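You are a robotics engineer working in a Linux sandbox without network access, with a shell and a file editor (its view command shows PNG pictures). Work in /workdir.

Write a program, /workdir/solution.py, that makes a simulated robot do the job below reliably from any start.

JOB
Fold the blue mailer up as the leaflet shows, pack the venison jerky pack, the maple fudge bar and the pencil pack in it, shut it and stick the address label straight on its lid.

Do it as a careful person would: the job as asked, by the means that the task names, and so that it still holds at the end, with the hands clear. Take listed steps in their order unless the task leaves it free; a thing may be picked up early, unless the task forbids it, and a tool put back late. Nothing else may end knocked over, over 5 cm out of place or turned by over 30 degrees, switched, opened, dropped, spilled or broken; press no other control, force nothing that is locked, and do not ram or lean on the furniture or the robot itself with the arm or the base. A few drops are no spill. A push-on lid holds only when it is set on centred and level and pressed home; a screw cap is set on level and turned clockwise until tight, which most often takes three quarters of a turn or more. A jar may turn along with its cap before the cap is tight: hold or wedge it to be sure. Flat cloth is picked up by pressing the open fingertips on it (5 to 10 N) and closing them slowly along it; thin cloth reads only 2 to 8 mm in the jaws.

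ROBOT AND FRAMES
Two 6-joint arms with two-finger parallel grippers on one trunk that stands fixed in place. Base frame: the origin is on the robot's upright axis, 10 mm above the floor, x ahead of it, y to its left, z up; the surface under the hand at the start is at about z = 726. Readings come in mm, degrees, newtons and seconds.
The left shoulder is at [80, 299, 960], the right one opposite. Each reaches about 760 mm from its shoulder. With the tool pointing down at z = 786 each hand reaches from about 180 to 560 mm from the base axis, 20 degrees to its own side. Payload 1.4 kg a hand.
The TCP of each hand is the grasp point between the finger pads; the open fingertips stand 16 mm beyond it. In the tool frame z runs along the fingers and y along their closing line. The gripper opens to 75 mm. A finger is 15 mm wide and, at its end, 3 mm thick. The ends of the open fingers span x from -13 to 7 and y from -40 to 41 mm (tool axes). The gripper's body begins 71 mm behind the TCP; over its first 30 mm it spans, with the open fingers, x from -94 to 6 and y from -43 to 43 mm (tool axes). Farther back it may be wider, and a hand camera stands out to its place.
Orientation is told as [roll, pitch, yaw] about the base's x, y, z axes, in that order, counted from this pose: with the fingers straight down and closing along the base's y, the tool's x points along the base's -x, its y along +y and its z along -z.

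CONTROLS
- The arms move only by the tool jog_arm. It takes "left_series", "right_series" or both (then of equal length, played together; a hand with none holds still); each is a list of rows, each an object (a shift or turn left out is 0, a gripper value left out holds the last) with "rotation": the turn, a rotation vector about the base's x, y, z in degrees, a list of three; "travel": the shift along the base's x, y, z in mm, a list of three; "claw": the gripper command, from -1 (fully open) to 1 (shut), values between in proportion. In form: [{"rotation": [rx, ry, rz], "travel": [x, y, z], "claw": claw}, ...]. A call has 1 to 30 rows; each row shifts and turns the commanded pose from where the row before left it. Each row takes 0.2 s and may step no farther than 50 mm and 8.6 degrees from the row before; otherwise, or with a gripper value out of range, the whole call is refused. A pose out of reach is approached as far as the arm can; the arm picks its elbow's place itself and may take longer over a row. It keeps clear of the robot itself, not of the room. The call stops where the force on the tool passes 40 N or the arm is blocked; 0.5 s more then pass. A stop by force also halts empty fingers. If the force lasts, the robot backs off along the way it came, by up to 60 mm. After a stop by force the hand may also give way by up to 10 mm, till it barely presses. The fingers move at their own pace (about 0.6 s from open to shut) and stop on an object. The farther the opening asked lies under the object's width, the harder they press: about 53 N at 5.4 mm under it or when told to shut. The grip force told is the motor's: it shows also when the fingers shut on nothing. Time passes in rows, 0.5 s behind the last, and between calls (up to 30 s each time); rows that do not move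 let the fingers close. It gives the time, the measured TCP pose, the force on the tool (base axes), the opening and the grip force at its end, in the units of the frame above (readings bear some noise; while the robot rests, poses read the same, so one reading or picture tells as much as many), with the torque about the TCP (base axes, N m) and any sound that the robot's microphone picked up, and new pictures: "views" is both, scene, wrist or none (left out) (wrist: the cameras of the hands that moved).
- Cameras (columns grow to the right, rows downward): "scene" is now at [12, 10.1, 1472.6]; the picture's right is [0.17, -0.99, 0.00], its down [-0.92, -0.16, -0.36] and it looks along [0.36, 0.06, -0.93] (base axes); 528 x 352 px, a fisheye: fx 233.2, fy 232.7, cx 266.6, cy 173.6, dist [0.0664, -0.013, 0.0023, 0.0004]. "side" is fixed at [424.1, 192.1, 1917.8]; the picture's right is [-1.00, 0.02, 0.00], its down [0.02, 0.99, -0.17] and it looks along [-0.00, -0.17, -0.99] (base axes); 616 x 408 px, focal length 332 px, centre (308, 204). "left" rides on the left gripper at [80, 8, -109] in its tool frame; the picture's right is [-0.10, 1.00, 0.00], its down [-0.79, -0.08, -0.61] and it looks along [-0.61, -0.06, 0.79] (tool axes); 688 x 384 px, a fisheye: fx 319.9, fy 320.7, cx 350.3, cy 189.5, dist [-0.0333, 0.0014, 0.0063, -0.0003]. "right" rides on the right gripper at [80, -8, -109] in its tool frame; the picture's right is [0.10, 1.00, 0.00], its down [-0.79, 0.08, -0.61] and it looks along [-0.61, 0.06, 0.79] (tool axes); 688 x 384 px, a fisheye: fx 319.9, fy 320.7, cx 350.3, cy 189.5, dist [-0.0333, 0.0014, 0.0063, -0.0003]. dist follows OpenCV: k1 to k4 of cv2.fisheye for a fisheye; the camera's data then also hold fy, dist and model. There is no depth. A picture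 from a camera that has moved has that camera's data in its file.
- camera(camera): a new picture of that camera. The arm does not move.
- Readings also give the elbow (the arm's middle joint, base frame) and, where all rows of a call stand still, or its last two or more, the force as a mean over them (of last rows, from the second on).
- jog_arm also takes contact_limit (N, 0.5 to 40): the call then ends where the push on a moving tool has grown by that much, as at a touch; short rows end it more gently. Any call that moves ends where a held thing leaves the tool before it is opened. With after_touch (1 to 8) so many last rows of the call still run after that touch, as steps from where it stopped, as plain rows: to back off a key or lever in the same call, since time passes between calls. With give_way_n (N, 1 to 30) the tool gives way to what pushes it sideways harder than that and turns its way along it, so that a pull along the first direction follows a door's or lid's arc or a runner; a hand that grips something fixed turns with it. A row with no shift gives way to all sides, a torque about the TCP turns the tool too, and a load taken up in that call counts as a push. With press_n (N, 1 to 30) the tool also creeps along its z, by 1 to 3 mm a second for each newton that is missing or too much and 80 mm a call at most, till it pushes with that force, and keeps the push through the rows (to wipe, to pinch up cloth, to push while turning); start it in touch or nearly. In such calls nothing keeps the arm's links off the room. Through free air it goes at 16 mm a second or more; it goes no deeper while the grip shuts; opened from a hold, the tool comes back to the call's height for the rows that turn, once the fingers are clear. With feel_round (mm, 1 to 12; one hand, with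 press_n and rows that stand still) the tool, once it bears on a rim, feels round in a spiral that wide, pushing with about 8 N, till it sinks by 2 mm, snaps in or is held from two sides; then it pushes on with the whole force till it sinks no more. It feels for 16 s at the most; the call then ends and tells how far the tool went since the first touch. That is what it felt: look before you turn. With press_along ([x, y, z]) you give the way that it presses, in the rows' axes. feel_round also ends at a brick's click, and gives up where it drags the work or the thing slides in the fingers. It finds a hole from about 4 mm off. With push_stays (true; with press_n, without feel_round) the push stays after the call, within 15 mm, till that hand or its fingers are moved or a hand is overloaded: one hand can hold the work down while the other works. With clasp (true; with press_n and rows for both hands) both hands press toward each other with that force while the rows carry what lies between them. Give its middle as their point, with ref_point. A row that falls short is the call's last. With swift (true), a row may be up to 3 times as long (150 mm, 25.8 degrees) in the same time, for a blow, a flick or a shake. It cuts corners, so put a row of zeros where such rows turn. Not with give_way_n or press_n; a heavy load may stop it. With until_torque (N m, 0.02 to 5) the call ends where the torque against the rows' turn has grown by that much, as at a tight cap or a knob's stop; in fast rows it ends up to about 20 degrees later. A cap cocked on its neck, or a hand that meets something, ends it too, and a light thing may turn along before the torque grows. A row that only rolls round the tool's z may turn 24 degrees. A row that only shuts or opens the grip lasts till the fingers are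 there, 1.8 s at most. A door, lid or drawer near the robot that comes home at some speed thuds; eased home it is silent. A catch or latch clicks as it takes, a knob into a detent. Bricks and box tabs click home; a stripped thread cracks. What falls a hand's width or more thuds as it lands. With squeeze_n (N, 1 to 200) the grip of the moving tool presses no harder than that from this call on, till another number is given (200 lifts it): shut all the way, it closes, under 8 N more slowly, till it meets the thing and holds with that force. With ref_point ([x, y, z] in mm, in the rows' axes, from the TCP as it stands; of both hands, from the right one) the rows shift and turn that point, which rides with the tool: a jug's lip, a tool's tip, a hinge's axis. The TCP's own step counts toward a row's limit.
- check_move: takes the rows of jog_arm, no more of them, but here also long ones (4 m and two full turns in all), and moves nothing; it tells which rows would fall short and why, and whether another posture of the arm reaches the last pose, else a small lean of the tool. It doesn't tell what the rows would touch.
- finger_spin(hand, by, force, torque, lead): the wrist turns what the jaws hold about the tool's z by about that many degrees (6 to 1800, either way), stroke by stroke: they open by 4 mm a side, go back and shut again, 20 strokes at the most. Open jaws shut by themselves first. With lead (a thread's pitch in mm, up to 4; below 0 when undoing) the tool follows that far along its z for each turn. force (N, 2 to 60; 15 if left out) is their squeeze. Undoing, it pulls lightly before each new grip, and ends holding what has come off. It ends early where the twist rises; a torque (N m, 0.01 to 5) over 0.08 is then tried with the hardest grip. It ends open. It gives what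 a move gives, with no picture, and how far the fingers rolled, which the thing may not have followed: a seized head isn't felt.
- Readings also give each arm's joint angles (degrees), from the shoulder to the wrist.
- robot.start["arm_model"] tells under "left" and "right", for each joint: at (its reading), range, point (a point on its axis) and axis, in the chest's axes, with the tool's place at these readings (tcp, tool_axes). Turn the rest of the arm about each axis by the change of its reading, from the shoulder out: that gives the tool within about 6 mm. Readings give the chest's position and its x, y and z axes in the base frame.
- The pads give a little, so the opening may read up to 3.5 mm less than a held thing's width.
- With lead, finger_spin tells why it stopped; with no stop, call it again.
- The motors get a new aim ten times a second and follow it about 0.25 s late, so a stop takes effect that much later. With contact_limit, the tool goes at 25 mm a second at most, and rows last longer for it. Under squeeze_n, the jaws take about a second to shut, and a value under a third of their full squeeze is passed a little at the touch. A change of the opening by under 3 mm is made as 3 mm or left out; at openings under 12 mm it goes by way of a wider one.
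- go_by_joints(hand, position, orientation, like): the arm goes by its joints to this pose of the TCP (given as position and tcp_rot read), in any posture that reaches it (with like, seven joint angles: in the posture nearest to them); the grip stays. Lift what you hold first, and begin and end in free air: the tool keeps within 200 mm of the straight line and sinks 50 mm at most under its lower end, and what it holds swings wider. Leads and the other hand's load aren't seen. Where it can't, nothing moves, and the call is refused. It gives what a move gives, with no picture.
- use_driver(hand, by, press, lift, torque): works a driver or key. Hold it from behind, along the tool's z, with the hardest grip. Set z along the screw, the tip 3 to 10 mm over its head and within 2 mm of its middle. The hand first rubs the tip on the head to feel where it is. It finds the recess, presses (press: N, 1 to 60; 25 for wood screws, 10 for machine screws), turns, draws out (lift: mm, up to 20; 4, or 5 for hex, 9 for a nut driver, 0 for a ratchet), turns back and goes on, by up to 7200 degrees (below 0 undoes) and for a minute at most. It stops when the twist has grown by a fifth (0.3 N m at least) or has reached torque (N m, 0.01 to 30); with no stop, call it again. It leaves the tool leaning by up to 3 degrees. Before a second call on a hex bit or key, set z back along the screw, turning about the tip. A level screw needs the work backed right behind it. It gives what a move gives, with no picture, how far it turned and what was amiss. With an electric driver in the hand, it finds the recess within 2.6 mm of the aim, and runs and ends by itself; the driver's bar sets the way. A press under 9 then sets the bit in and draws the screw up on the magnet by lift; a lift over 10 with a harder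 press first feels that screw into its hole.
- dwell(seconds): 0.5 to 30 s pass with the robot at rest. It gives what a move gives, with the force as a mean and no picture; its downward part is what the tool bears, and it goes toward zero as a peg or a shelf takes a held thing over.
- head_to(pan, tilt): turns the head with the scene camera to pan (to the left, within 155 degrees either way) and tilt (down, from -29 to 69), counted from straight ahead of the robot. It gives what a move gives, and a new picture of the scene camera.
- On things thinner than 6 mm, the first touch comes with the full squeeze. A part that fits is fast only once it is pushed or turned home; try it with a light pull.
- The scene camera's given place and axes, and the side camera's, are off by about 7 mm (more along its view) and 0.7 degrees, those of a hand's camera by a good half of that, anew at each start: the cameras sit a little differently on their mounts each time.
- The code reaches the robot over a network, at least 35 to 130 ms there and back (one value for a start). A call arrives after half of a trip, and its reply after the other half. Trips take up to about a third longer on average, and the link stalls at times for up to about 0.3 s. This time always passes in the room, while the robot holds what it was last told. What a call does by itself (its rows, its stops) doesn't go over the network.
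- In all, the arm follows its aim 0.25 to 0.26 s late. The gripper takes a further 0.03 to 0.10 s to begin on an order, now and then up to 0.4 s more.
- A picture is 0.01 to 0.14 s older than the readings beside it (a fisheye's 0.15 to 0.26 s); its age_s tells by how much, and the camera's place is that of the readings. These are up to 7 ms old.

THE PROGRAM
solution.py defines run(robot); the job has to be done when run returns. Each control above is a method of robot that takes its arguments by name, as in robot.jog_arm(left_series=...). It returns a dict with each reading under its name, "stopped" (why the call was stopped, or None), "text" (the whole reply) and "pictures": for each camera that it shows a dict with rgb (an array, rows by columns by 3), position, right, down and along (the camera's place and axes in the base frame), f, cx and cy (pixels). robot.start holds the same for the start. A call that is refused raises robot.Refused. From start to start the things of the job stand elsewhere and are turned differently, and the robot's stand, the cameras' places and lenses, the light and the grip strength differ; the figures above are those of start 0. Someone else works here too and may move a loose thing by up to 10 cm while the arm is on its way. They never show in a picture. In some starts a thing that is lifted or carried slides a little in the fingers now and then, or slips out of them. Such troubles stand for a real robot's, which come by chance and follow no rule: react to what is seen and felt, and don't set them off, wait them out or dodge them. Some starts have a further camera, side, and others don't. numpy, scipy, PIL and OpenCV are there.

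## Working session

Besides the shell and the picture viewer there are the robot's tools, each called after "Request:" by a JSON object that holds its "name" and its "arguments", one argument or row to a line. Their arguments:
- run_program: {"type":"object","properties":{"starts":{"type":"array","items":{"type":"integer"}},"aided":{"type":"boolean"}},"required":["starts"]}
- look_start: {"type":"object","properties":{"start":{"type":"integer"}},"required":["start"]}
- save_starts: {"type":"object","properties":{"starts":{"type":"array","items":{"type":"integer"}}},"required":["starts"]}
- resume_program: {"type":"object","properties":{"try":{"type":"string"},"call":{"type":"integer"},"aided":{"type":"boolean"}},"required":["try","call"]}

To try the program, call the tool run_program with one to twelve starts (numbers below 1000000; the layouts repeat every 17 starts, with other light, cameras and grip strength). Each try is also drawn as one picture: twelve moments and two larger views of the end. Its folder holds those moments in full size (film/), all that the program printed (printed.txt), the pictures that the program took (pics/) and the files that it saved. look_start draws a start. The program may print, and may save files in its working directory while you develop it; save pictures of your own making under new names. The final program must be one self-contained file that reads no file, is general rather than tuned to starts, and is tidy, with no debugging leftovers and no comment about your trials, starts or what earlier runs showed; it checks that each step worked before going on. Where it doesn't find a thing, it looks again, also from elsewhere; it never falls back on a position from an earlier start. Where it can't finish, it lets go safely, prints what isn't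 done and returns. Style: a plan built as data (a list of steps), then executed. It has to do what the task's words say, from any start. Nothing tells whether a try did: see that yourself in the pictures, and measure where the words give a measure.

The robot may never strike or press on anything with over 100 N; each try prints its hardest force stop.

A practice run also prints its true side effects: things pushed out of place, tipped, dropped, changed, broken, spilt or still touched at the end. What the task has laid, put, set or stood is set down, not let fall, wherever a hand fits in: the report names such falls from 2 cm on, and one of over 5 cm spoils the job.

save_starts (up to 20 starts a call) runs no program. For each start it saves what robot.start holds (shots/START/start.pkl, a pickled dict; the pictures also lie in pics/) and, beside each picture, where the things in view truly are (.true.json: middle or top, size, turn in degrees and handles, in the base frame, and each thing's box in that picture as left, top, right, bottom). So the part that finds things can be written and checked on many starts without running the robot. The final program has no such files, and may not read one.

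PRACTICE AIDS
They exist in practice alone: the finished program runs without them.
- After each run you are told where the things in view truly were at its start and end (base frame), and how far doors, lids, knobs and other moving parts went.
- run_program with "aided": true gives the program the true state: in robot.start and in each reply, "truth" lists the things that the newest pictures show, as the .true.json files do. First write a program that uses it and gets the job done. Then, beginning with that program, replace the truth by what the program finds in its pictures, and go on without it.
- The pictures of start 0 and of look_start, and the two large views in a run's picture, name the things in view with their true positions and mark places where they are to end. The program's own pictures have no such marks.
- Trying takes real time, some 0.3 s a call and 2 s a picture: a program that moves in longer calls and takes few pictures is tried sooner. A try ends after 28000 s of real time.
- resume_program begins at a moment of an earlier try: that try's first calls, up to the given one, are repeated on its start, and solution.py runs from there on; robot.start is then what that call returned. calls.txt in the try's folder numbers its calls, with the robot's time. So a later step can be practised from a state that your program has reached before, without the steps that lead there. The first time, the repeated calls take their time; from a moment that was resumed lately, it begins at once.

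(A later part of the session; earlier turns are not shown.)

```bash
cd /workdir && cat src/e_job.py
```

```text
# ---------------------------------------------------------------- carrying out a plan

# A step makes its acts from what is known by then.  It is done when the creases named in
# `folds` are seen within their ranges and its `test`, if any, holds.  The steps after a
# `vital` one cannot do without it.
Step = namedtuple("Step", "name acts folds test vital", defaults=({}, None, True))
Act = namedtuple("Act", "verb arguments options")
ATTEMPTS = 6
SLIP, TRAIL = 0.15, 13
ROOM = Frame([0, 0, 0], -90)


def act(verb, *arguments, **options):
    return Act(verb, arguments, options)


def aims_of(acts):
    """The aims of those acts that work on the mailer."""
    for verb, arguments, options in acts:
        if verb == "until":
            yield from aims_of(arguments[1])
        elif verb in ("move", "travel") and "frame" not in options:
            for step in arguments:
                yield from [step] if isinstance(step, Aim) else step


class Needs:
    """The reach and the room that acts need round the mailer."""

    def __init__(self, acts):
        last, poses, balls = {}, {}, [NO_LOAD]
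        for aim in aims_of(acts):
            before = last.get(aim.side, Aim(aim.side, jaws=0, point=TIP))
            now = last[aim.side] = Aim(*[old if new is None else new for old, new in zip(before, aim)])
            if now.at is not None and now.rot is not None:
                pose = now.at - now.rot @ now.point, now.rot
                poses.setdefault(now.side, []).append(pose)
                balls.append(placed(np.vstack([hand_balls(round(now.jaws)), WRIST_LINK]), *pose))
        self.poses = {side: [np.array(column) for column in zip(*rows)] for side, rows in poses.items()}
        self.balls = np.vstack(balls)
        self.balls = self.balls[np.unique(self.balls // 10, axis=0, return_index=True)[1]]

    def spare(self, frame, rig):
        """How many mm are left at the tightest place."""
        balls = placed(self.balls, frame.origin, frame.axes)
        margins = [rig.belief.reach(side, frame.to_base(tcp), frame.axes @ rot) for side, (tcp, rot) in self.poses.items()]
        return np.r_[margins, rig.clutter.distance(balls[:, :3]) - balls[:, 3], 100].min()


def between(start, end, share):
    return Frame(start.origin + share * (end.origin - start.origin), start.yaw + share * wrap(end.yaw - start.yaw))


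def apart(a, b):
    """By about how many mm a thing of the mailer's size differs between two frames."""
    return norm(a.origin - b.origin) + 2 * abs(wrap(a.yaw - b.yaw))


def carried(aims, start, goal, share, rise=0, **more):
    """Where hands that hold the mailer at the aims are at this share of its way, in the start's frame."""
    frame = between(start, goal, share)
    return [Aim(aim.side, start.to_local(frame.to_base(aim.at + rise * UP)), rot_z(frame.yaw - start.yaw) @ aim.rot, **more)
            for aim in aims]


class Job(Rig):
    def __init__(self, robot):
        super().__init__(robot)
        self.table = None
        self.places = {}
        self.facts = set()
        self.taken = None  # the thing that was gripped last, and the aim at which it was
        self.earlier = self.views = None  # the belief and the pictures of the last look at the mailer

    # ---- looking

    def overview(self):
        self.travel(*[Aim(side, [side * 530, 240, 940], hold_rot(-side * 50), 0, TIP) for side in SIDES], frame=ROOM)
        return self.picture(HEAD)

    def find_blank(self):
        for pan in (0, 25, -25):
            self.call("head_to", pan=pan, tilt=66)
            view = self.overview()
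            self.casts[HEAD] *= view.colour_cast()
            if self.belief.search(view, np.arange(-180, 180, 12)) > 0.4 and self.belief.update([view], 24) > 0.6:
                self.table, self.clutter = table_layout(view, self.belief)
                return
        raise Trouble("no flat blue mailer is to be seen")

    def viewpoints(self, side, frame, count=12):
        """Varied poses in which the hand's camera sees the blank, in an order that makes a short way."""
        clearance, (eye, axes) = self.clearance_test(side, 0), self.belief.mounts[side]
        found = []
        for u, v, z, turn, front, out in self.random.uniform([-40, -120, 75, -60, -20, -15],
                                                             [240, 130, 200, 100, 45, 40], (3000, 6)):
            aim = Aim(side, [side * u, v, z], hold_rot(side * turn, front, side * out), 0, TIP)
            rot = frame.axes @ aim.rot
            tcp = frame.to_base(aim.at) - rot @ TIP
            joints, margin = inverse(side, tcp, rot)
            facing = rot @ axes[:, 2] @ unit(self.belief.frame.to_base([0, 60, 0]) - tcp - rot @ eye)
            if len(found) < count and margin > 24 and facing > 0.85 and clearance(joints) > 45:
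                found.append((aim, joints))
        tour = [found.pop(np.argmax([aim.at[2] for aim, _ in found]))]
        while found:
            tour.append(found.pop(np.argmin([abs(joints - tour[-1][1]).max() for _, joints in found])))
        return [aim for aim, _ in tour]

    def calibrate(self):
        """Learn the errors of the arms from how their cameras see the flat blank."""
        belief = self.belief = Belief(self.belief.mounts)
        self.find_blank()
        for side in SIDES:
            frame, fits = self.stage(), []
            for aim in self.viewpoints(side, frame):
                self.travel(aim, frame=frame, room=35)
                view = self.picture(side)
                self.casts[side] *= view.colour_cast() ** (1 / (1 + len(fits)))
                fits.append(belief.try_update([view], 50 if sum(fits) < 3 else 20, 0.7))
            if np.mean(fits) < 0.7:
                raise Trouble("the pictures of the blank do not agree with each other")
            view = self.overview()
            if belief.agreement([view]) < 0.88:
                raise Trouble("the blank has been moved")
        belief.fix_errors()
        self.table, self.clutter = table_layout(view, belief)
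        self.note_places(view)
        self.earlier = belief.mean.copy()
        self.facts.add("calibrated")

    def spot(self, thing, view):
        if thing is LABEL:
            return find_label(view, self.belief.table + LABEL_LEVEL, grown(self.clutter.heights == FEEDER_HEIGHT, 25))
        return find_pack(view, thing, self.belief.table + TRAY_FLOOR, self.table)

    def note_places(self, view):
        self.places.update({thing: frame for thing in [*PACKS, LABEL] if (frame := self.spot(thing, view))})

    def look_for(self, thing):
        """Find a thing anew: with the head's camera, or else with the hands' from all over the table."""
        self.places.pop(thing, None)
        self.note_places(self.overview())
        for side in SIDES[::-1] if thing is LABEL else SIDES:
            for u, v, turn in ((430, 330, 0), (330, 240, 0), (480, 230, 0), (380, 440, 0), (230, 350, 0), (170, 290, 90)):
                if thing not in self.places:
                    self.travel(Aim(side, [side * u, v, 940], hold_rot(side * turn, (v - 330) / 12), OPEN, TIP), frame=ROOM)
                    self.note_places(self.picture(side))
        if thing not in self.places:
            raise Trouble(f"the {thing.name} is nowhere to be seen")

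    def sight(self, side, thing):
        """Check and sharpen a thing's place with the camera of the hand that is about to take it."""
        frame, seen = self.places[thing], self.spot(thing, self.picture(side))
        if seen:
            seen = self.places[thing] = Frame(seen.origin, frame.yaw + wrap(seen.yaw - frame.yaw, 180))
        else:
            self.look_for(thing)
        if not seen or apart(frame, seen) > 45:
            raise Trouble(f"the {thing.name} is not where it was")
        vars(frame).update(vars(seen))  # the acts that follow refer to this very frame

    def stage(self):
        """A frame near the mailer round which both hands can move freely."""
        return Frame(np.clip(self.belief.frame.origin, [350, -100, 0], [430, 100, np.inf]), -90)

    def peek(self, *sides):
        """Check and sharpen the mailer's place with the cameras of the hands that are about to touch it."""
        self.belief.loosen(4, 4)
        if not self.belief.try_update([self.picture(side) for side in sides], 20, 0.55):
            raise Trouble("the mailer is not where it was")

    def inspect(self, parts=()):
        """Look at the mailer with all three cameras.  The creases of `parts` may be anywhere."""
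        self.travel(*[Aim(side, [side * 165, -30, 190], hold_rot(side * 75, 0, side * 20), 0, TIP) for side in SIDES],
                    frame=self.stage())
        belief, views = self.belief, [self.picture(side) for side in NAME]
        self.move([Aim(side, [side * 270, -30, 190], pace=40) for side in SIDES], frame=self.stage())
        expected, tried = belief.mean.copy(), []
        for guess, widely in ((expected, False), (expected, True), (self.earlier, True)):
            belief.mean = guess.copy()
            if widely:
                belief.search(views[1], np.arange(-60, 61, 10))
                belief.update(views, 30)
                for part in [*parts] * min(2, len(parts)):
                    belief.scan(views, part, np.arange(-48, 141, 4))
            belief.loosen(8, 8)
            fit = belief.update(views, 24)
            tried.append((min(fit + 0.1, belief.agreement(views)), belief.mean, belief.cov))
            if tried[-1][0] > 0.92:
                break
        quality, belief.mean, belief.cov = max(tried, key=lambda entry: entry[0])
        if quality < 0.7:
            raise Trouble("the mailer does not look as it should")
        self.earlier, self.views = belief.mean.copy(), views

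    # ---- keeping the mailer where the hands can work on it

    def easiest(self, aims, frame, lift=0):
        """The first of the aims with enough reach and room, or else the best, and the mm that it has to spare."""
        clearance = self.clearance_test(aims[0].side, aims[0].jaws)

        def spare(aim, place):
            joints, margin = joints_for(aim._replace(at=place), frame)
            return min(12, margin, joint_margin(self.belief.to_reading(aim.side, joints, NO_PUSH)), clearance(joints) + 35)

        spares = [min(spare(aim, place) for place in (aim.at, aim.at + lift * UP, backed(aim, 120).at)) for aim in aims]
        return aims[np.argmax(spares)], max(spares)

    def better_place(self, needs, enough):
        """A better place for the mailer, if the first of the coming needs is not met where it lies."""
        start = self.belief.frame
        card = start.to_local(card_points(*self.belief.poses()))

        def lying(frame):
            return min(self.clutter.distance(frame.to_base(card)).min(), within(self.table, frame.origin) - 50)

        def merit(pose, ahead=len(needs)):
            frame = Frame([*pose[:2], start.origin[2]], pose[2])
            spare = [min(lying(between(start, frame, share)) + 8 for share in (0.3, 0.5, 0.7)), lying(frame)]
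            spare += [some.spare(frame, self) for some in needs[:ahead]]
            weights = np.r_[1, 1, 1, 0.12 * 0.8 ** np.arange(ahead - 1)]
            return weights @ sum(np.clip(spare, -40, limit) for limit in (0, 8, 16, 26)) - 0.05 * apart(start, frame)

        if min(needs[0].spare(start, self), lying(start) + 5) > enough:
            return None
        here = np.array([*start.origin[:2], start.yaw])
        guesses = sorted(self.random.uniform([280, -220, -130], [500, 120, -50], (700, 3)), key=partial(merit, ahead=1))
        guesses = [here, *sorted(guesses[-40:], key=merit)[-3:]]
        x, y, yaw = best = max((climb(merit, guess, [20, 20, 8], 2) for guess in guesses), key=merit)
        return Frame([x, y, start.origin[2]], yaw) if merit(best) > merit(here) + 8 else None

    def make_room(self, coming):
        """Shift the mailer till the first of the coming lists of acts fits."""
        needs = [Needs(acts) for acts in coming]
        for enough in (4, 2, 0, -2):
            goal = self.better_place(needs, enough)
            if not goal:
                return
            self.shift(goal)
            self.inspect()

    def haul(self, aims, acts):
        """Take the mailer, which is held at the aims, to where the acts fit, and carry them out."""
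        start, goal = self.belief.frame, self.better_place([Needs(acts)], 8)
        if goal:
            self.belief.expect_at(goal)
            self.move(*[carried(aims, start, goal, share, pace=6) for share in np.linspace(0.25, 1, 4)], frame=start)
        self.carry_out(acts)

    def handles(self, sides, spots, jaws, goal):
        """The aims at the spots from which the hands can best take the mailer to the goal."""
        frames = [between(self.belief.frame, goal, share) for share in (0, 0.6, 1.25)]
        card = frames[0].to_local(card_points(*self.belief.poses()))
        standing = cKDTree(np.vstack([card[card[:, 2] > spots[0][2] + 20], [0, 0, -500]]))

        def rated(aim):
            needs = Needs([act("move", aim, aim._replace(at=aim.at + 45 * UP))])
            beside = (standing.query(needs.balls[:, :3])[0] - needs.balls[:, 3]).min()
            arms = [arm_balls(forward(aim.side, joints_for(aim, frame)[0]), hand_balls(jaws)) for frame in frames]
            return aim, min(25, beside + 10, *[needs.spare(frame, self) for frame in frames]), arms

        def merit(choice):
            _, spares, arms = zip(*choice)
            spares = [*spares, *[min(25, *map(gap, *pair)) for pair in itertools.combinations(arms, 2)]]
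            return min(spares) + 0.1 * sum(spares)

        options = [[rated(Aim(side, np.multiply(spot, [side, 1, 1]), hold_rot(side * turn, front, side * out), jaws, TIP))
                    for spot in spots for front in (0, 15, 30, -15)
                    for turn, out in ([(0, 0)] if jaws else itertools.product((0, 40, 80), (5, 20)))] for side in sides]
        return [aim for aim, _, _ in max(itertools.product(*options), key=merit)]

    def shift(self, goal):
        """Take the mailer by its side walls to the goal, or else slide it with fingertips pressed on it."""
        belief, start = self.belief, self.belief.frame
        shut = belief.angle("lid") > 30
        walls = [side for side in SIDES if belief.angle(("outer", side)) > 80 and not shut]
        flat = [(150, 0, 3), (115, 25, 3), (215, 0, 3), *([(70, 165, 3)] if belief.angle("back") < 10 else [])]
        aims = (self.handles(walls, [(95, -5, 52), (95, -35, 52)], 34, goal) if walls else
                self.handles(SIDES, [(72, 25, 77)] if shut else flat, 0, goal))
        hands = partial(carried, aims, start, goal)
        self.travel(*hands(0, 45, jaws=aims[0].jaws, point=TIP))
        self.peek(*[aim.side for aim in aims])
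        if walls:
            self.move(hands(0, pace=12), frame=start)
            self.grip(walls, 200, (5, 13), "a side wall")
            belief.expect_at(goal)
            self.move(*[hands(share, 4, pace=10) for share in np.linspace(0, 1, 5)], hands(1, rows=3),
                      hands(1, jaws=34, rows=3), hands(1, 45), frame=start)
            return
        # The fingertips slip on the card, and the soft arms trail behind while they pull.
        far = 1 + SLIP
        leads = [TRAIL * unit(end.at - aim.at) * min(1, norm(end.at - aim.at) / 8) for aim, end in zip(aims, hands(far))]
        pulls = [[aim._replace(at=aim.at + lead) for aim, lead in zip(hands(share, 5, pace=7), leads)]
                 for share in np.linspace(0, far, 5)]
        self.move(hands(0, 5, pace=12), frame=start)
        belief.expect_at(goal)
        self.move(hands(0, 5, rows=6), *pulls, pulls[-1], hands(far, 5, rows=2), frame=start, press_n=3, press_along=[0, 0, -1])
        self.move(hands(far, 50), frame=start)
        for side in SIDES:
            self.settle(side)

    # ---- the other acts

    def expect(self, angles):
        for part, angle in angles.items():
            self.belief.expect(part, angle, 8)

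    def listen(self):
        self.clicks = 0

    def until(self, test, *ways):
        """Try one list of acts after the other till the test holds."""
        for acts in ways:
            if not test(self):
                self.carry_out(acts)

    def arrived(self, side, way, slack):
        """Check that the hand has got as far along this way as it was to go."""
        if self.arms[side].lag @ self.belief.frame.axes @ way > slack:
            raise Trouble(f"something is in the {NAME[side]} hand's way")

    def holds(self, side, widths, what):
        if not widths[0] <= self.arms[side].opening <= widths[1]:
            self.taken = None
            raise Trouble(f"the {NAME[side]} hand does not hold {what}")

    def grip(self, sides, squeeze, widths, what, jaws=0):
        """Close the jaws, wait till they stand still, and check the width of what they hold."""
        for _ in range(8):
            before = [self.arms[side].opening for side in sides]
            self.move([Aim(side, jaws=jaws, rows=2) for side in sides], squeeze_n=squeeze)
            if np.allclose(before, [self.arms[side].opening for side in sides], atol=0.35):
                break
        for side in sides:
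            self.holds(side, widths, what)

    def take(self, thing, aim, squeeze, widths):
        self.grip([aim.side], squeeze, widths, f"the {thing.name}")
        self.taken = thing, aim

    def release(self, aim):
        self.move(aim, squeeze_n=200)
        self.taken = None

    def put_back(self):
        thing, aim = self.taken
        frame = self.places[thing]
        self.travel(backed(aim, 120, jaws=None), frame=frame)
        self.move(backed(aim, 2, jaws=None, pace=10), backed(aim, 2, rows=4), backed(aim, 120), frame=frame)

    def withdraw(self):
        """Let go of the mailer, and draw hands that are close to something away."""
        empty = [side for side in SIDES if not self.taken or self.taken[1].side != side]
        with suppress(Trouble):
            self.move([Aim(side, jaws=min(OPEN, opening + 14) if (opening := self.arms[side].opening) > 1 else 0,
                           point=TIP, push=NO_PUSH, rows=3) for side in empty], squeeze_n=200)
        for side in 3 * SIDES:
            arm, posture = self.arms[side], self.posture(side)
            clearance = self.clearance_test(side, arm.opening)
            tips = [posture.tcp + posture.rot @ [0, y * arm.opening / 2, 12] for y in SIDES]

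            def freedom(shift):
                way = [inverse(side, posture.tcp + share * shift, posture.rot) for share in (0.3, 0.6, 1)]
                crossed = sum(card_depth(tip, shift[None], *self.belief.poses())[0] < 1.2 for tip in tips)
                spare = sum(min(clearance(joints), 15) + 5 * min(margin, 0) for joints, margin in way)
                return spare - 60 * crossed - norm(shift[:2]) / 3

            if clearance(inverse(side, *posture[:2])[0]) < 12:
                ways = [UP, -posture.rot[:, 2], (0, -side, 0), (0, -2 * side, -0.8), (-1, 0, 0), (-1, 0, -0.8), (-1, -side, 0)]
                shift = max((35 * np.add(way, UP) for way in (ways if side in empty else ways[:1])), key=freedom)
                with suppress(Trouble):
                    self.move(Aim(side, self.place_of(side, ROOM) + shift @ ROOM.axes, pace=10), frame=ROOM)

    # ---- steps

    def carry_out(self, acts):
        for verb, arguments, options in acts:
            getattr(self, verb)(*arguments, **options)

    def is_done(self, step):
        folded = all(low <= self.belief.angle(part) <= high for part, (low, high) in step.folds.items())
        return folded and (step.test is None or step.test(self))

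    def attempt(self, step, later):
        if "calibrated" in self.facts and not self.taken:
            self.make_room([coming.acts(self) for coming in [step, *later]])
        self.views = None
        self.carry_out(step.acts(self))

    def achieve(self, step, later):
        """Attempt a step till a look at the mailer shows that it is done."""
        attempts, known = 0, len(self.facts)
        for _ in range(3 * ATTEMPTS):
            try:
                if "calibrated" in self.facts and not self.views:
                    self.inspect(step.folds)
                if self.is_done(step):
                    return True
                if attempts >= (ATTEMPTS if step.vital else 1) + 2 * (len(self.facts) - known):
                    break
                attempts += 1
                self.attempt(step, later)
            except Trouble as trouble:
                print(f"{step.name}: {trouble}")
                self.views = None
                self.withdraw()
        if self.taken:
            with suppress(Trouble):
                self.put_back()
        return False

    def perform(self, plan):
        """Carry the steps out in their order; returns those that are not done."""
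        undone = []
        for number, step in enumerate(plan):
            if any(earlier.vital for earlier in undone) or not self.achieve(step, plan[number + 1:number + 9]):
                undone.append(step)
        return undone
```

```bash
cd /workdir && cat src/f_plan.py
```

```text
# ---------------------------------------------------------------- the acts of each step

go, fly, haul, arrived, peek, sight, look_for, expect, listen, until, grip, holds, take, release = (
    partial(act, verb) for verb in ("move", "travel", "haul", "arrived", "peek", "sight", "look_for", "expect",
                                    "listen", "until", "grip", "holds", "take", "release"))
ONE_CARD, ONE_LABEL = (0.7, 9), (0.15, 3)


def pause(side, seconds):
    return Aim(side, rows=round(5 * seconds))


def swing(hinge, flat, up=UP):
    """Places on a flap that turns about its hinge from `flat` toward `up`, or `behind` it."""
    def place(angle, radius, behind=0.0):
        c, s = np.cos(angle * RAD), np.sin(angle * RAD)
        return hinge + np.multiply(flat, radius * c + behind * s) + np.multiply(up, radius * s - behind * c)

    return place


def sweep(start, end, pitch):
    return np.linspace(start, end, int(np.ceil(abs(end - start) / pitch)) + 1)


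def press(side, place, force):
    return go(Aim(side, place + 7 * UP), Aim(side, place, pace=4), Aim(side, push=down(force)))


def over(side, place, rise=80):
    """A shut hand above the place where it is to hold the mailer down."""
    return Aim(side, place + rise * UP, hold_rot(0, 15, side * 22), 0, TIP)


def lift_off(side, place, rise=80):
    return go(Aim(side, push=NO_PUSH), Aim(side, place + rise * UP))


def pinch_up(side, part, place, outward, rot, finger):
    """Press one fingertip down by a crease, catch the flap's edge with the other, and rock it up."""
    width = 2 * abs(finger[1])
    return [fly(Aim(side, place + 45 * UP, rot(3.2), width, finger)), peek(side),
            press(side, place, 22),
            go(Aim(side, place - 2 * np.array(outward), jaws=width - 18), pause(side, 1.2),
               Aim(side, rot=rot(-2), rows=18), squeeze_n=9),
            go(Aim(side, rot=rot(-35)), pause(side, 4)), expect({part: 20}),
            go(Aim(side, jaws=OPEN, rows=3), Aim(side, rot=rot(-10), push=NO_PUSH),
               Aim(side, place + 4 * np.array(outward) + 50 * UP), squeeze_n=200)]


def start_front(job):
    return pinch_up(RIGHT, "front", [55, -61, 2.5], [0, -1, 0], lambda lean: hold_rot(90, lean), [0, -37.5, 16])


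def fold_front(job):
    """Push the wall far over, so that it springs back to upright."""
    wall, hold, now = swing([70, -59, 1.5], [0, -1, 0]), [-38, 45, 3], job.belief.angle("front")

    def pushing(angle):
        rot = rot_y(25) @ hold_rot(90, np.interp(angle, [20, 90], [8, 0]))
        return Aim(RIGHT, wall(angle, 70, 1) - 15 * UP, rot, OPEN, [0, 37.5, 16], [0, 2.5 + angle / 30, 0], rows=3)

    first = np.clip(now - 15, 20, 80)
    entry = pushing(first).at + [0, -12, -4]
    return [fly(pushing(first)._replace(at=entry + 55 * UP), over(LEFT, hold)), peek(LEFT, RIGHT),
            press(LEFT, hold, 30),
            go(Aim(RIGHT, entry, pace=12), Aim(RIGHT, entry + [0, 12, 0], push=[0, 3, 0], pace=4),
               *map(pushing, sweep(first, 90, 10))),
            go(*[Aim(RIGHT, wall(a, 59, 1.5), push=wall(a, 0, -7) - wall(a, 0)) for a in sweep(100, 163, 10)],
               pause(RIGHT, 5)),
            expect({"front": 92, ("front ear", LEFT): -38, ("front ear", RIGHT): -38}),
            go(*[Aim(RIGHT, wall(a, 59, 1.5), push=NO_PUSH) for a in sweep(150, 85, 20)], Aim(RIGHT, wall(82, 110))),
            lift_off(LEFT, hold)]


def fold_front_ear(side, job):
    part, hold = ("front ear", side), [-side * 125, 25, 3]
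    tilt = rot_x(90 - job.belief.angle("front"))
    ear, now = swing([side * 95, -59, 1.5] + tilt @ (43.5 * UP), [side, 0, 0], [0, 1, 0]), job.belief.angle(part)

    def holding(angle, rise=0, **more):
        return Aim(side, ear(angle, 35) + rise * UP, hold_rot(side * (max(angle, 12) - 90)), **more)

    first = max(now, 12)
    return [fly(holding(now, 65, jaws=OPEN if now < 30 else 30, point=TIP), over(-side, hold)), peek(LEFT, RIGHT),
            press(-side, hold, 30), go(holding(now, pace=20)),
            go(holding(first, jaws=14, rows=4)), grip([side], 12, ONE_CARD, "the ear"),
            go(*map(holding, sweep(first, 144, 6)), pause(side, 5)), expect({part: 87}),
            go(*map(holding, sweep(138, 90, 6)), Aim(side, jaws=20, rows=2), holding(90, 65), squeeze_n=200),
            lift_off(-side, hold)]


def start_back_ear(side, job):
    return pinch_up(side, ("back ear", side), [side * 86, 85, 2.5], [side, 0, 0],
                    lambda lean: rot_y(side * lean) @ hold_rot(0, 24), [6, side * 35, 16])


def fold_back_ear(side, job):
    part, hold = ("back ear", side), [-side * 55, 80, 3]
    ear, first = swing([side * 95, 85, 1.5], [side, 0, 0]), np.clip(job.belief.angle(part) - 15, 20, 80)
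    rot = rot_y(side * 10) @ hold_rot(0, 20)

    def pushing(angle):
        return Aim(side, ear(angle, 50 + (angle - 20) / 18, 1) - 11 * UP, rot, 60, [6, -side * 30, 16])

    entry = pushing(first).at + [side * 14, 0, -2.7]
    return [fly(pushing(first)._replace(at=entry + 45 * UP), over(-side, hold)), peek(LEFT, RIGHT),
            press(-side, hold, 20),
            go(Aim(side, entry, pace=12), Aim(side, entry - [side * 13, 0, 0], pace=6), *map(pushing, sweep(first, 90, 10))),
            go(*[Aim(side, ear(a, 43)) for a in sweep(100, 150, 10)], pause(side, 5)), expect({part: 88}),
            go(*[Aim(side, ear(a, 43, 1.5)) for a in sweep(140, 80, 20)], Aim(side, [side * 110, 85, 100])),
            lift_off(-side, hold)]


def crank(side, angle, lean, rise=0, **more):
    """A hand at a back ear, by which it turns the back wall."""
    place = swing([side * 95, 59, 1.5], [0, 1, 0])(angle + 40, 46)
    return Aim(side, place + rise * np.array([0, -0.3, 1]), hold_rot(0, lean), **more)


def take_crank(side, angle, lean):
    return [fly(crank(side, angle, lean, 55, jaws=34, point=TIP)), peek(side),
            go(crank(side, angle, lean, pace=15)), grip([side], 200, ONE_CARD, "the back ear")]


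def at_wall(side, u, z, lean=None, jaws=None, **more):
    """A hand in the middle of a side wall, its wrist leaning outward."""
    return Aim(side, np.array([side * u, -4, z]), None if lean is None else rot_y(side * lean) @ hold_rot(0, 30), jaws, **more)


def has_clicked(job):
    return job.clicks >= 2


def seat_tabs(side):
    """Squeeze the inner wall's foot over its slots, ease the grip, and press on the wall's top with the palm."""
    def seating(lean, force):
        return [go(at_wall(side, 91, 16, 0, 18, point=TIP, pace=10), pause(side, 0.2), at_wall(side, 95, 14, 0, 0),
                   pause(side, 0.6), at_wall(side, 96, 14, lean, rows=3), pause(side, 0.6)),
                go(at_wall(side, 98, 9, rows=2), Aim(side, point=PALM, push=down(force)), pause(side, 1.6), squeeze_n=5),
                go(Aim(side, jaws=16), pause(side, 1), Aim(side, push=NO_PUSH), squeeze_n=200)]

    return until(has_clicked, seating(-4, 22), seating(-6, 27), seating(-2, 30), seating(-5, 30))


def leave_wall(side):
    return go(Aim(side, jaws=30, point=TIP, push=NO_PUSH, rows=3), at_wall(side, 95, 110, 0))


def roll_wall(side, meanwhile=()):
    """With a finger under the flap: raise the outer wall, bend the rest over the ears, and press the tabs home."""
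    outer, inner = swing([98, 0, 1.5], [1, 0, 0]), swing([98, 0, 74.5], UP, [-1, 0, 0])

    def straddle(inside, outside=None, spread=1.0, **more):
        across = spread * np.array([65, -37.5]) if outside is None else np.subtract(outside, inside)
        jaws = min(norm(across), OPEN)
        return at_wall(side, *(inside + unit(across) * jaws / 2), np.arctan2(-across[1], across[0]) / RAD, jaws, **more)

    return [go(*[at_wall(side, *outer(angle, 130)[::2], pace=12) for angle in sweep(20, 50, 10)],
               *[at_wall(side, *outer(angle, 128)[::2], 30, pace=15) for angle in sweep(60, 97, 10)]),
            expect({("outer", side): 90}), listen(),
            go(at_wall(side, *inner(30, 52)[::2], pace=3), pause(side, 1.6)),
            go(*[straddle(inner(30, 50)[::2], spread=share, rows=2) for share in sweep(0.16, 1, 0.17)],
               straddle(inner(45, 52)[::2], pace=3), pause(side, 1.6)),
            go(*[straddle(inner(angle, 52)[::2], pace=5) for angle in (60, 75)]), *meanwhile,
            expect({("ridge", side): 90, ("inner", side): 90, ("front ear", side): 90, ("back ear", side): 90}),
            go(straddle((44, 72), (104, 42), pace=5), straddle((47, 50), (99, 34), pace=6),
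               straddle((58, 28), (99, 24), pace=6), straddle((68, 15), (100, 15), pace=6), pause(side, 0.4)),
            seat_tabs(side), leave_wall(side)]


def flap_is_raised(job):
    return job.belief.angle(("outer", LEFT)) > 3.5


def fold_left_wall(job):
    """The hands crank the back wall up by turns.  The right one keeps hold of it,
    and lifts the blank so that the left one gets under the side flap."""
    now = job.belief.angle("back")
    taken = 55 if now < 35 else min(now, 86)

    def holding(angle, **more):
        return crank(RIGHT, angle, angle - min(taken, 50), **more)

    def reaching_under(lift, roll):
        lifted = holding(92, pace=12, push=NO_PUSH)
        return [fly(at_wall(LEFT, 275, 30, 40, 0, point=TIP)), peek(LEFT, HEAD),
                go(lifted._replace(at=lifted.at + lift * UP, rot=rot_y(roll) @ lifted.rot)),
                go(at_wall(LEFT, 265, 12, 40, pace=15), at_wall(LEFT, 228, 11, pace=15), at_wall(LEFT, 229, 18),
                   holding(86, pace=12), Aim(RIGHT, push=down(8))),
                holds(RIGHT, ONE_CARD, "the back ear"), expect({("outer", LEFT): 9, "back": 86}), peek(LEFT, HEAD)]

    taking = take_crank(RIGHT, taken, taken - min(taken, 50))
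    folding = [go(*map(holding, sweep(taken, 92, 5))), expect({"back": 90}),
               until(flap_is_raised, reaching_under(45, 4), reaching_under(55, 7), reaching_under(65, 10)),
               *roll_wall(LEFT, [go(holding(91, push=down(12)))]),
               go(Aim(RIGHT, jaws=14, push=NO_PUSH, rows=3), holding(91, rise=65))]
    if now >= 35:
        return taking + folding
    raising = [crank(LEFT, angle, 7 + angle - now) for angle in sweep(now, taken, 5)]
    leaving = go(Aim(LEFT, jaws=30, rows=3), crank(LEFT, taken, 40, 55), Aim(LEFT, [-150, -5, 110], hold_rot(0, 25, -20)))
    return [*take_crank(LEFT, now, 7), go(*raising), expect({"back": taken}), *taking,
            haul([raising[-1], holding(taken)], [leaving, *folding])]


def fold_right_wall(job):
    """The left hand tips the box by its left wall so that the right gets under its flap."""
    return [fly(at_wall(LEFT, 95, 105, 0, 34, point=TIP), at_wall(RIGHT, 266, 60, 30, 0, point=TIP)), peek(LEFT, RIGHT),
            go(at_wall(LEFT, 95, 35, pace=20)), grip([LEFT], 200, (5, 13), "the left wall"),
            go(at_wall(LEFT, 103, 37, 14), at_wall(RIGHT, 255, 50), at_wall(RIGHT, 215, 50, pace=15),
               [at_wall(RIGHT, 220, 48), at_wall(LEFT, 95, 35, 0, rows=12)], Aim(LEFT, push=down(15))),
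            *roll_wall(RIGHT), leave_wall(LEFT)]


def press_tabs(side, job):
    return [fly(at_wall(side, 93, 105, 0, 40, point=TIP)), peek(side), go(at_wall(side, 88, 16, pace=15)),
            seat_tabs(side), leave_wall(side)]


def nearer_hand(frame):
    return LEFT if frame.origin[1] > 0 else RIGHT


def approach(thing, aim, frame):
    """Come near a thing, and find it anew on the way."""
    return [fly(backed(aim, 120), frame=frame), sight(aim.side, thing),
            go(backed(aim, 60), pause(aim.side, 0.4), frame=frame), sight(aim.side, thing)]


def slide(pack, start, distance, job):
    """Put the fingertips down on a pack or behind it, and slide it sideways."""
    frame = job.places[pack]
    aim, _ = job.easiest([Aim(nearer_hand(frame), np.array(start), rot_z(flip) @ hold_rot(0, lean), 55, CORNER)
                          for lean in (10, 25, 35, 45) for flip in (0, 180)], frame, 40)
    slid = aim._replace(at=aim.at + [0, distance, 0])
    return [fly(aim._replace(at=aim.at + 40 * UP), frame=frame), sight(aim.side, pack),
            go(aim._replace(pace=8), slid._replace(pace=6), slid._replace(at=slid.at + [0, -distance / 3, 40]), frame=frame),
            look_for(pack)]


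def lay_in(pack, aim, job):
    """Put the pack on the stack, with the wrist leaning away from the open lid."""
    side, (_, width, height) = aim.side, pack.size
    level = CARD + height * len(job.facts.intersection(PACKS))
    laid = Aim(side, np.array([0, 7, level + aim.at[2] + 5]),
               hold_rot(side * 90, 12, side * np.arcsin(abs(aim.rot[0, 2])) / RAD), point=TIP)
    return [fly(backed(laid, 125 - level), load=[(x, 0, 12, 24) for x in (-40, 0, 40)]),
            holds(side, (width - 8, width + 8), f"the {pack.name}"), peek(-side, HEAD),
            go(backed(laid, 15, pace=15), laid._replace(pace=4)), release(Aim(side, jaws=width + 9, rows=4)),
            go(backed(laid, 20, pace=8), backed(laid, 110 - level))]


def pack_in(pack, job):
    if job.taken:
        return lay_in(*job.taken, job)
    if pack not in job.places:
        return [look_for(pack)]
    frame, width = job.places[pack], pack.size[1]
    side = nearer_hand(frame)
    aim, spare = job.easiest(
        [Aim(side, (3 + abs(front) / 2) * UP, rot_z(flip) @ hold_rot(side * 90, front, side * along), width + 22, TIP)
         for front in (0, 5, -5, 10, -10) for along in (10, 20) for flip in (0, 180)], frame)
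    toward = np.sign(frame.to_local(shoulder(side))[1])
    far = spare < 6 and norm((frame.origin - shoulder(side))[:2]) > 520
    for other in [other for other in PACKS if other != pack and other in job.places and other not in job.facts]:
        half = np.divide(other.size, 2)
        u, v, _ = frame.to_local(job.places[other].to_base(lattice(-half, half, 8))).T
        if (crowding := v[(abs(u) < 18) & (abs(v) < width / 2 + 15)]).size:
            return slide(pack, [0, 0, 9], -35 * np.sign(crowding.mean()), job)
        if far and np.any((abs(u) < 60) & (abs(v - 65 * toward) < 45)):
            return pack_in(other, job)
    if far:
        return slide(pack, [0, -toward * (width / 2 + 12), 7], 70 * toward, job)
    return [*approach(pack, aim, frame), go(backed(aim, 25), aim._replace(pace=7), frame=frame), arrived(side, -UP, 5),
            take(pack, aim, 6, (width - 8, width + 8)),
            go(backed(aim, 25, jaws=0, pace=7), backed(aim, 110, jaws=0), frame=frame),
            *lay_in(pack, aim, job)]


def is_packed(pack, job):
    """Note the packs that show inside the box; the next one laid in will hide them."""
    inside = region(job.belief.frame, [-86, -55], [86, 55])
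    for some, view in itertools.product(PACKS, job.views):
        colour, shown = view.from_above(pack_colour(view, some), job.belief.table + 30)
        if (colour * shown * inside).sum() * MAP_PITCH ** 2 > 0.3 * some.size[0] * some.size[1]:
            job.facts.add(some)
    return pack in job.facts


LID_HINGE = np.array([0, 59, 74.5])


def on_lid(u, lid, radius, above=0.0):
    return swing(LID_HINGE + [u, 0, 0], UP, [0, -1, 0])(lid, radius, above)


def on_tuck(lid, tuck, radius, above=0.0):
    return swing(on_lid(0, lid, 114.5), UP, [0, -1, 0])(lid + tuck, radius, above)


def at_tuck(place, lean=15, **more):
    """The corner of the shut right fingertip, at a place beside the thumb notch."""
    return Aim(RIGHT, np.add(place, [30, 0, 0]), hold_rot(90, lean, 30), 0, CORNER, **more)


def at_wing(side, fold, lid, out=48, high=66, **more):
    place = swing([side * 87, 0, high], [side, 0, 0], [0, -1, 0])(fold, out)
    return Aim(side, LID_HINGE + rot_x(lid) @ place, rot_x(lid) @ rot_z(side * (90 - fold)) @ hold_rot(0, 29), point=TIP, **more)


def leave_wing(side):
    return go(at_wing(side, 92, 45, jaws=12, rows=3), at_wing(side, 92, 45, 50, 100), Aim(side, [side * 125, -40, 115]),
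              Aim(side, [side * 190, -30, 165], hold_rot(side * 20, 30)))


def lower_lid(job):
    """Fold both wings and lead them into the box.  The right hand then takes over
    at the tuck flap and holds the lid down till its crease has set."""
    lid, folds = min(job.belief.angle("lid"), 45), {side: job.belief.angle(("wing", side)) for side in SIDES}

    def wings(share, lid, **more):
        return [at_wing(side, now + share * (92 - now), lid, **more) for side, now in folds.items()]

    return [fly(*wings(0, lid, out=80, high=120, jaws=34)), peek(LEFT, RIGHT),
            go(wings(0, lid, pace=12)), grip(SIDES, 200, ONE_CARD, "the lid's wing"),
            go(*[wings(0, angle) for angle in sweep(lid, 0, 5)], *[wings(share, 0) for share in sweep(0, 1, 0.045)],
               wings(1, 0, rows=8)),
            expect({("wing", side): 90 for side in SIDES}),
            go(*[wings(1, angle) for angle in sweep(0, 45, 3)]), expect({"lid": 60}),
            leave_wing(RIGHT),
            go(at_tuck([110, -45, 205]), at_tuck(on_tuck(45, 0, 38, 16)), at_tuck(on_tuck(45, 0, 38, 2), pace=8)),
            leave_wing(LEFT),
            go(*[at_tuck(on_tuck(angle, 0, 38, 2)) for angle in sweep(50, 90, 5)], pause(RIGHT, 5)),
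            go(*[at_tuck(on_tuck(angle, 0, 38, 2)) for angle in sweep(85, 40, 5)])]


PIN = np.array([-95, 15, 76])


def pin_box(aim):
    """Pin the box down by its left wall, with the right hand at the aim."""
    return [fly(Aim(LEFT, PIN + [-25, 0, 50], hold_rot(0, 0, -20), 0, TIP), aim), peek(LEFT, RIGHT), press(LEFT, PIN, 25)]


UNPIN = go(Aim(LEFT, push=NO_PUSH), Aim(LEFT, PIN + [-25, 0, 50]))


def crease_tuck(job):
    """Press the lid flat and bend the tuck flap over the front wall's edge."""
    lid, tuck, bent = job.belief.angle("lid"), job.belief.angle("tuck"), swing([0, -60, 74], [0, -1, 0], -UP)
    return [*pin_box(at_tuck(on_tuck(lid, tuck, 42, 30))),
            go(*[at_tuck(on_tuck(angle, tuck, 42, 2), pace=12) for angle in sweep(lid, 88, 6)],
               *[at_tuck(bent(angle, 42, 5), 15 + angle / 4, pace=8) for angle in sweep(max(tuck, 10), 50, 10)],
               pause(RIGHT, 4)),
            expect({"lid": 70, "tuck": 27}),
            go(at_tuck(bent(25, 50, 5), 20), at_tuck([0, -150, 70], 20, pace=12)), UNPIN]


def arch_lid(job, u, nearest):
    """Push the flap's edge toward the lid's hinge, so that flap and lid arch up."""
    edge = on_tuck(job.belief.angle("lid"), job.belief.angle("tuck"), 66) - LID_HINGE
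    reach, bearing = norm(edge), np.arctan2(-edge[1], edge[2]) / RAD

    def pushing(radius, **more):
        angle = np.interp(radius, [128, max(reach - 10, 130)], [80.5, bearing])
        return at_tuck(on_lid(u, angle, radius) - [0, 1, 11], np.clip(angle - 65, -5, 22), **more)

    return [*pin_box(pushing(reach + 30)),
            go(pushing(reach + 8), *[pushing(radius, pace=4, push=[0, 3, 0]) for radius in sweep(reach - 3, nearest, 8)],
               pause(RIGHT, 3))]


def curl_tuck(job):
    return [*arch_lid(job, -40, 118), expect({"lid": 68, "tuck": 47}),
            go(pause(RIGHT, 2), at_tuck([-40, -135, 80], push=NO_PUSH, pace=10)), UNPIN]


def close_lid(start):
    return [go(*[Aim(LEFT, on_lid(-68, angle, 70, 3), pace=5) for angle in sweep(start, 90, 5)],
               Aim(LEFT, push=down(15)), pause(LEFT, 3)),
            expect({"lid": 91, "tuck": 89}), lift_off(LEFT, on_lid(-80, 90, 70), 60)]


def tuck_in(job):
    """Push the flap's edge back over the front wall and wedge it there with the
    fingertip, down which it slides into the box as the left hand shuts the lid."""
    return [*arch_lid(job, 0, 106), expect({"lid": 55, "tuck": 112}), arrived(RIGHT, [0, 1, 0], 9),
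            go(at_tuck([0, -46, 62], 20, pace=5), at_tuck([0, -49, 60], 20, push=NO_PUSH)), arrived(RIGHT, [0, 1, 0], 5),
            go(Aim(LEFT, push=NO_PUSH), Aim(LEFT, [-115, 20, 110]), Aim(LEFT, [-115, 20, 160], hold_rot(0, 0, -28)),
               Aim(LEFT, on_lid(-68, 34, 70, 3)), *[Aim(LEFT, on_lid(-68, angle, 70, 3), pace=5) for angle in sweep(40, 64, 5)]),
            go([at_tuck([0, -54, 82], 20, pace=5), Aim(LEFT, on_lid(-68, 70, 70, 3))],
               at_tuck([0, -78, 100], 20), at_tuck([40, -90, 140], 20)),
            *close_lid(75)]


def press_lid(job):
    lid = job.belief.angle("lid")
    return [fly(Aim(LEFT, on_lid(-68, lid, 70, 45), hold_rot(0, 0, -28), 0, TIP)), peek(LEFT), *close_lid(lid - 5)]


def peel_label(aim, frame):
    """Bend the end that overhangs the feeder up with one finger, pinch it, and peel the label off."""
    end = swing(np.array([0, -14, 0]), [0, -1, 0])

    def raising(angle, jaws, **more):
        return aim._replace(at=end(angle, 28) + rot_x(30) @ [0, jaws / 2 + 1, -16], **more)

    return [*approach(LABEL, aim, frame),
            go(aim._replace(pace=15), *[raising(angle, 40, pace=4) for angle in (0, 18, 36)],
               raising(60, 0, rows=3)._replace(jaws=24), pause(aim.side, 0.4), frame=frame),
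            take(LABEL, aim, 200, ONE_LABEL),
            go(*[Aim(aim.side, [0, v, z], pace=3) for v, z in ((-18, 19), (-10, 29), (0, 54), (0, 100))], frame=frame)]


def lay_label(aim):
    """Lower the label till its far end lies on the lid, pin that end, let go, and press the rest down."""
    side, spots = aim.side, [np.array([LABEL_U, v, 76]) for v in (30, 0, -30)]

    def holding(v, z, lean=30, **more):
        return Aim(side, [LABEL_U, v, z], rot_x(lean) @ aim.rot, point=aim.point, **more)

    return [fly(holding(-30, 180, 15), load=[(-25, 0, 50, 45)]),
            fly(Aim(-side, [-side * 90, 10, 140], hold_rot(-side * 90, 0, -side * 30), 0, CORNER)),
            holds(side, ONE_LABEL, "the label"), peek(-side),
            go(holding(-21, 121), holding(-23, 102, pace=4), holding(-26, 90, pace=3)),
            go(Aim(-side, spots[0] + 25 * UP)), press(-side, spots[0], 8),
            release(holding(-26, 93, jaws=12, rows=4)),
            go(holding(-70, 103, pace=4), holding(-85, 125), holding(-85, 150, 15)._replace(at=[side * 140, -70, 150])),
            *[some for last, spot in zip(spots, spots[1:]) for some in (
                lift_off(-side, last, 20), press(-side, spot, 8), go(pause(-side, 0.6)))],
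            lift_off(-side, spots[-1], 60)]


def stick_label(job):
    if job.taken:
        return lay_label(job.taken[1])
    if LABEL not in job.places:
        return [look_for(LABEL)]
    frame = job.places[LABEL]
    side = nearer_hand(frame)
    aim, _ = job.easiest([Aim(side, np.array([0, -62, -3]), hold_rot(-side * 90, 30, side * tilt), 40, [-8, 0, 16])
                          for tilt in (35, 28, 42, 20, 12)], frame, 130)
    return peel_label(aim, frame) + lay_label(aim)


def is_labelled(job):
    frame = job.belief.frame
    labels = [find_label(view, job.belief.table + LABEL_LEVEL, region(frame, [-55, -20], [55, 20])) for view in job.views]
    return any(label and abs(wrap(label.yaw - frame.yaw)) < 10 for label in labels)


LABEL_U = 20
UPRIGHT, SHUT = (82, 98), {"lid": (87, 100), "tuck": (70, 125)}
PLAN = [
    Step("find the blank and learn the arms' errors", lambda job: [act("calibrate")], test=lambda job: "calibrated" in job.facts),
    Step("lift the front wall's edge", start_front, {"front": (10, 120)}),
    Step("fold the front wall up", fold_front, {"front": (82, 105), **{("front ear", side): (-60, 120) for side in SIDES}}),
    *[Step(f"fold the {NAME[side]} front ear in", partial(fold_front_ear, side), {("front ear", side): (70, 110)})
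      for side in (RIGHT, LEFT)],
    *[step for side in (RIGHT, LEFT) for step in (
        Step(f"lift the {NAME[side]} back ear's edge", partial(start_back_ear, side), {("back ear", side): (10, 120)}),
        Step(f"fold the {NAME[side]} back ear in", partial(fold_back_ear, side), {("back ear", side): (70, 110)}))],
    Step("fold the back wall and the left wall", fold_left_wall, {"back": UPRIGHT, ("outer", LEFT): UPRIGHT}),
    Step("click the left wall's two tabs home", partial(press_tabs, LEFT), test=has_clicked, vital=False),
    Step("fold the right wall", fold_right_wall, {("outer", RIGHT): UPRIGHT}),
    Step("click the right wall's two tabs home", partial(press_tabs, RIGHT), test=has_clicked, vital=False),
    *[Step(f"pack the {pack.name}", partial(pack_in, pack), test=partial(is_packed, pack)) for pack in PACKS],
    Step("lead the lid's wings into the box", lower_lid, {"lid": (40, 100), **{("wing", side): (75, 110) for side in SIDES}}),
    Step("crease the tuck flap", crease_tuck, {"lid": (30, 100), "tuck": (14, 140)}),
    Step("bend the tuck flap farther", curl_tuck, {"lid": (30, 100), "tuck": (33, 140)}, vital=False),
    Step("tuck the flap in", tuck_in, {"lid": (72, 100), "tuck": (75, 125)}),
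    Step("press the lid shut", press_lid, SHUT),
    Step("stick the address label on the lid", stick_label, test=is_labelled),
    Step("leave the lid shut", press_lid, SHUT),
]


def run(robot):
    for step in Job(robot).perform(PLAN):
        print("Not done:", step.name)
```

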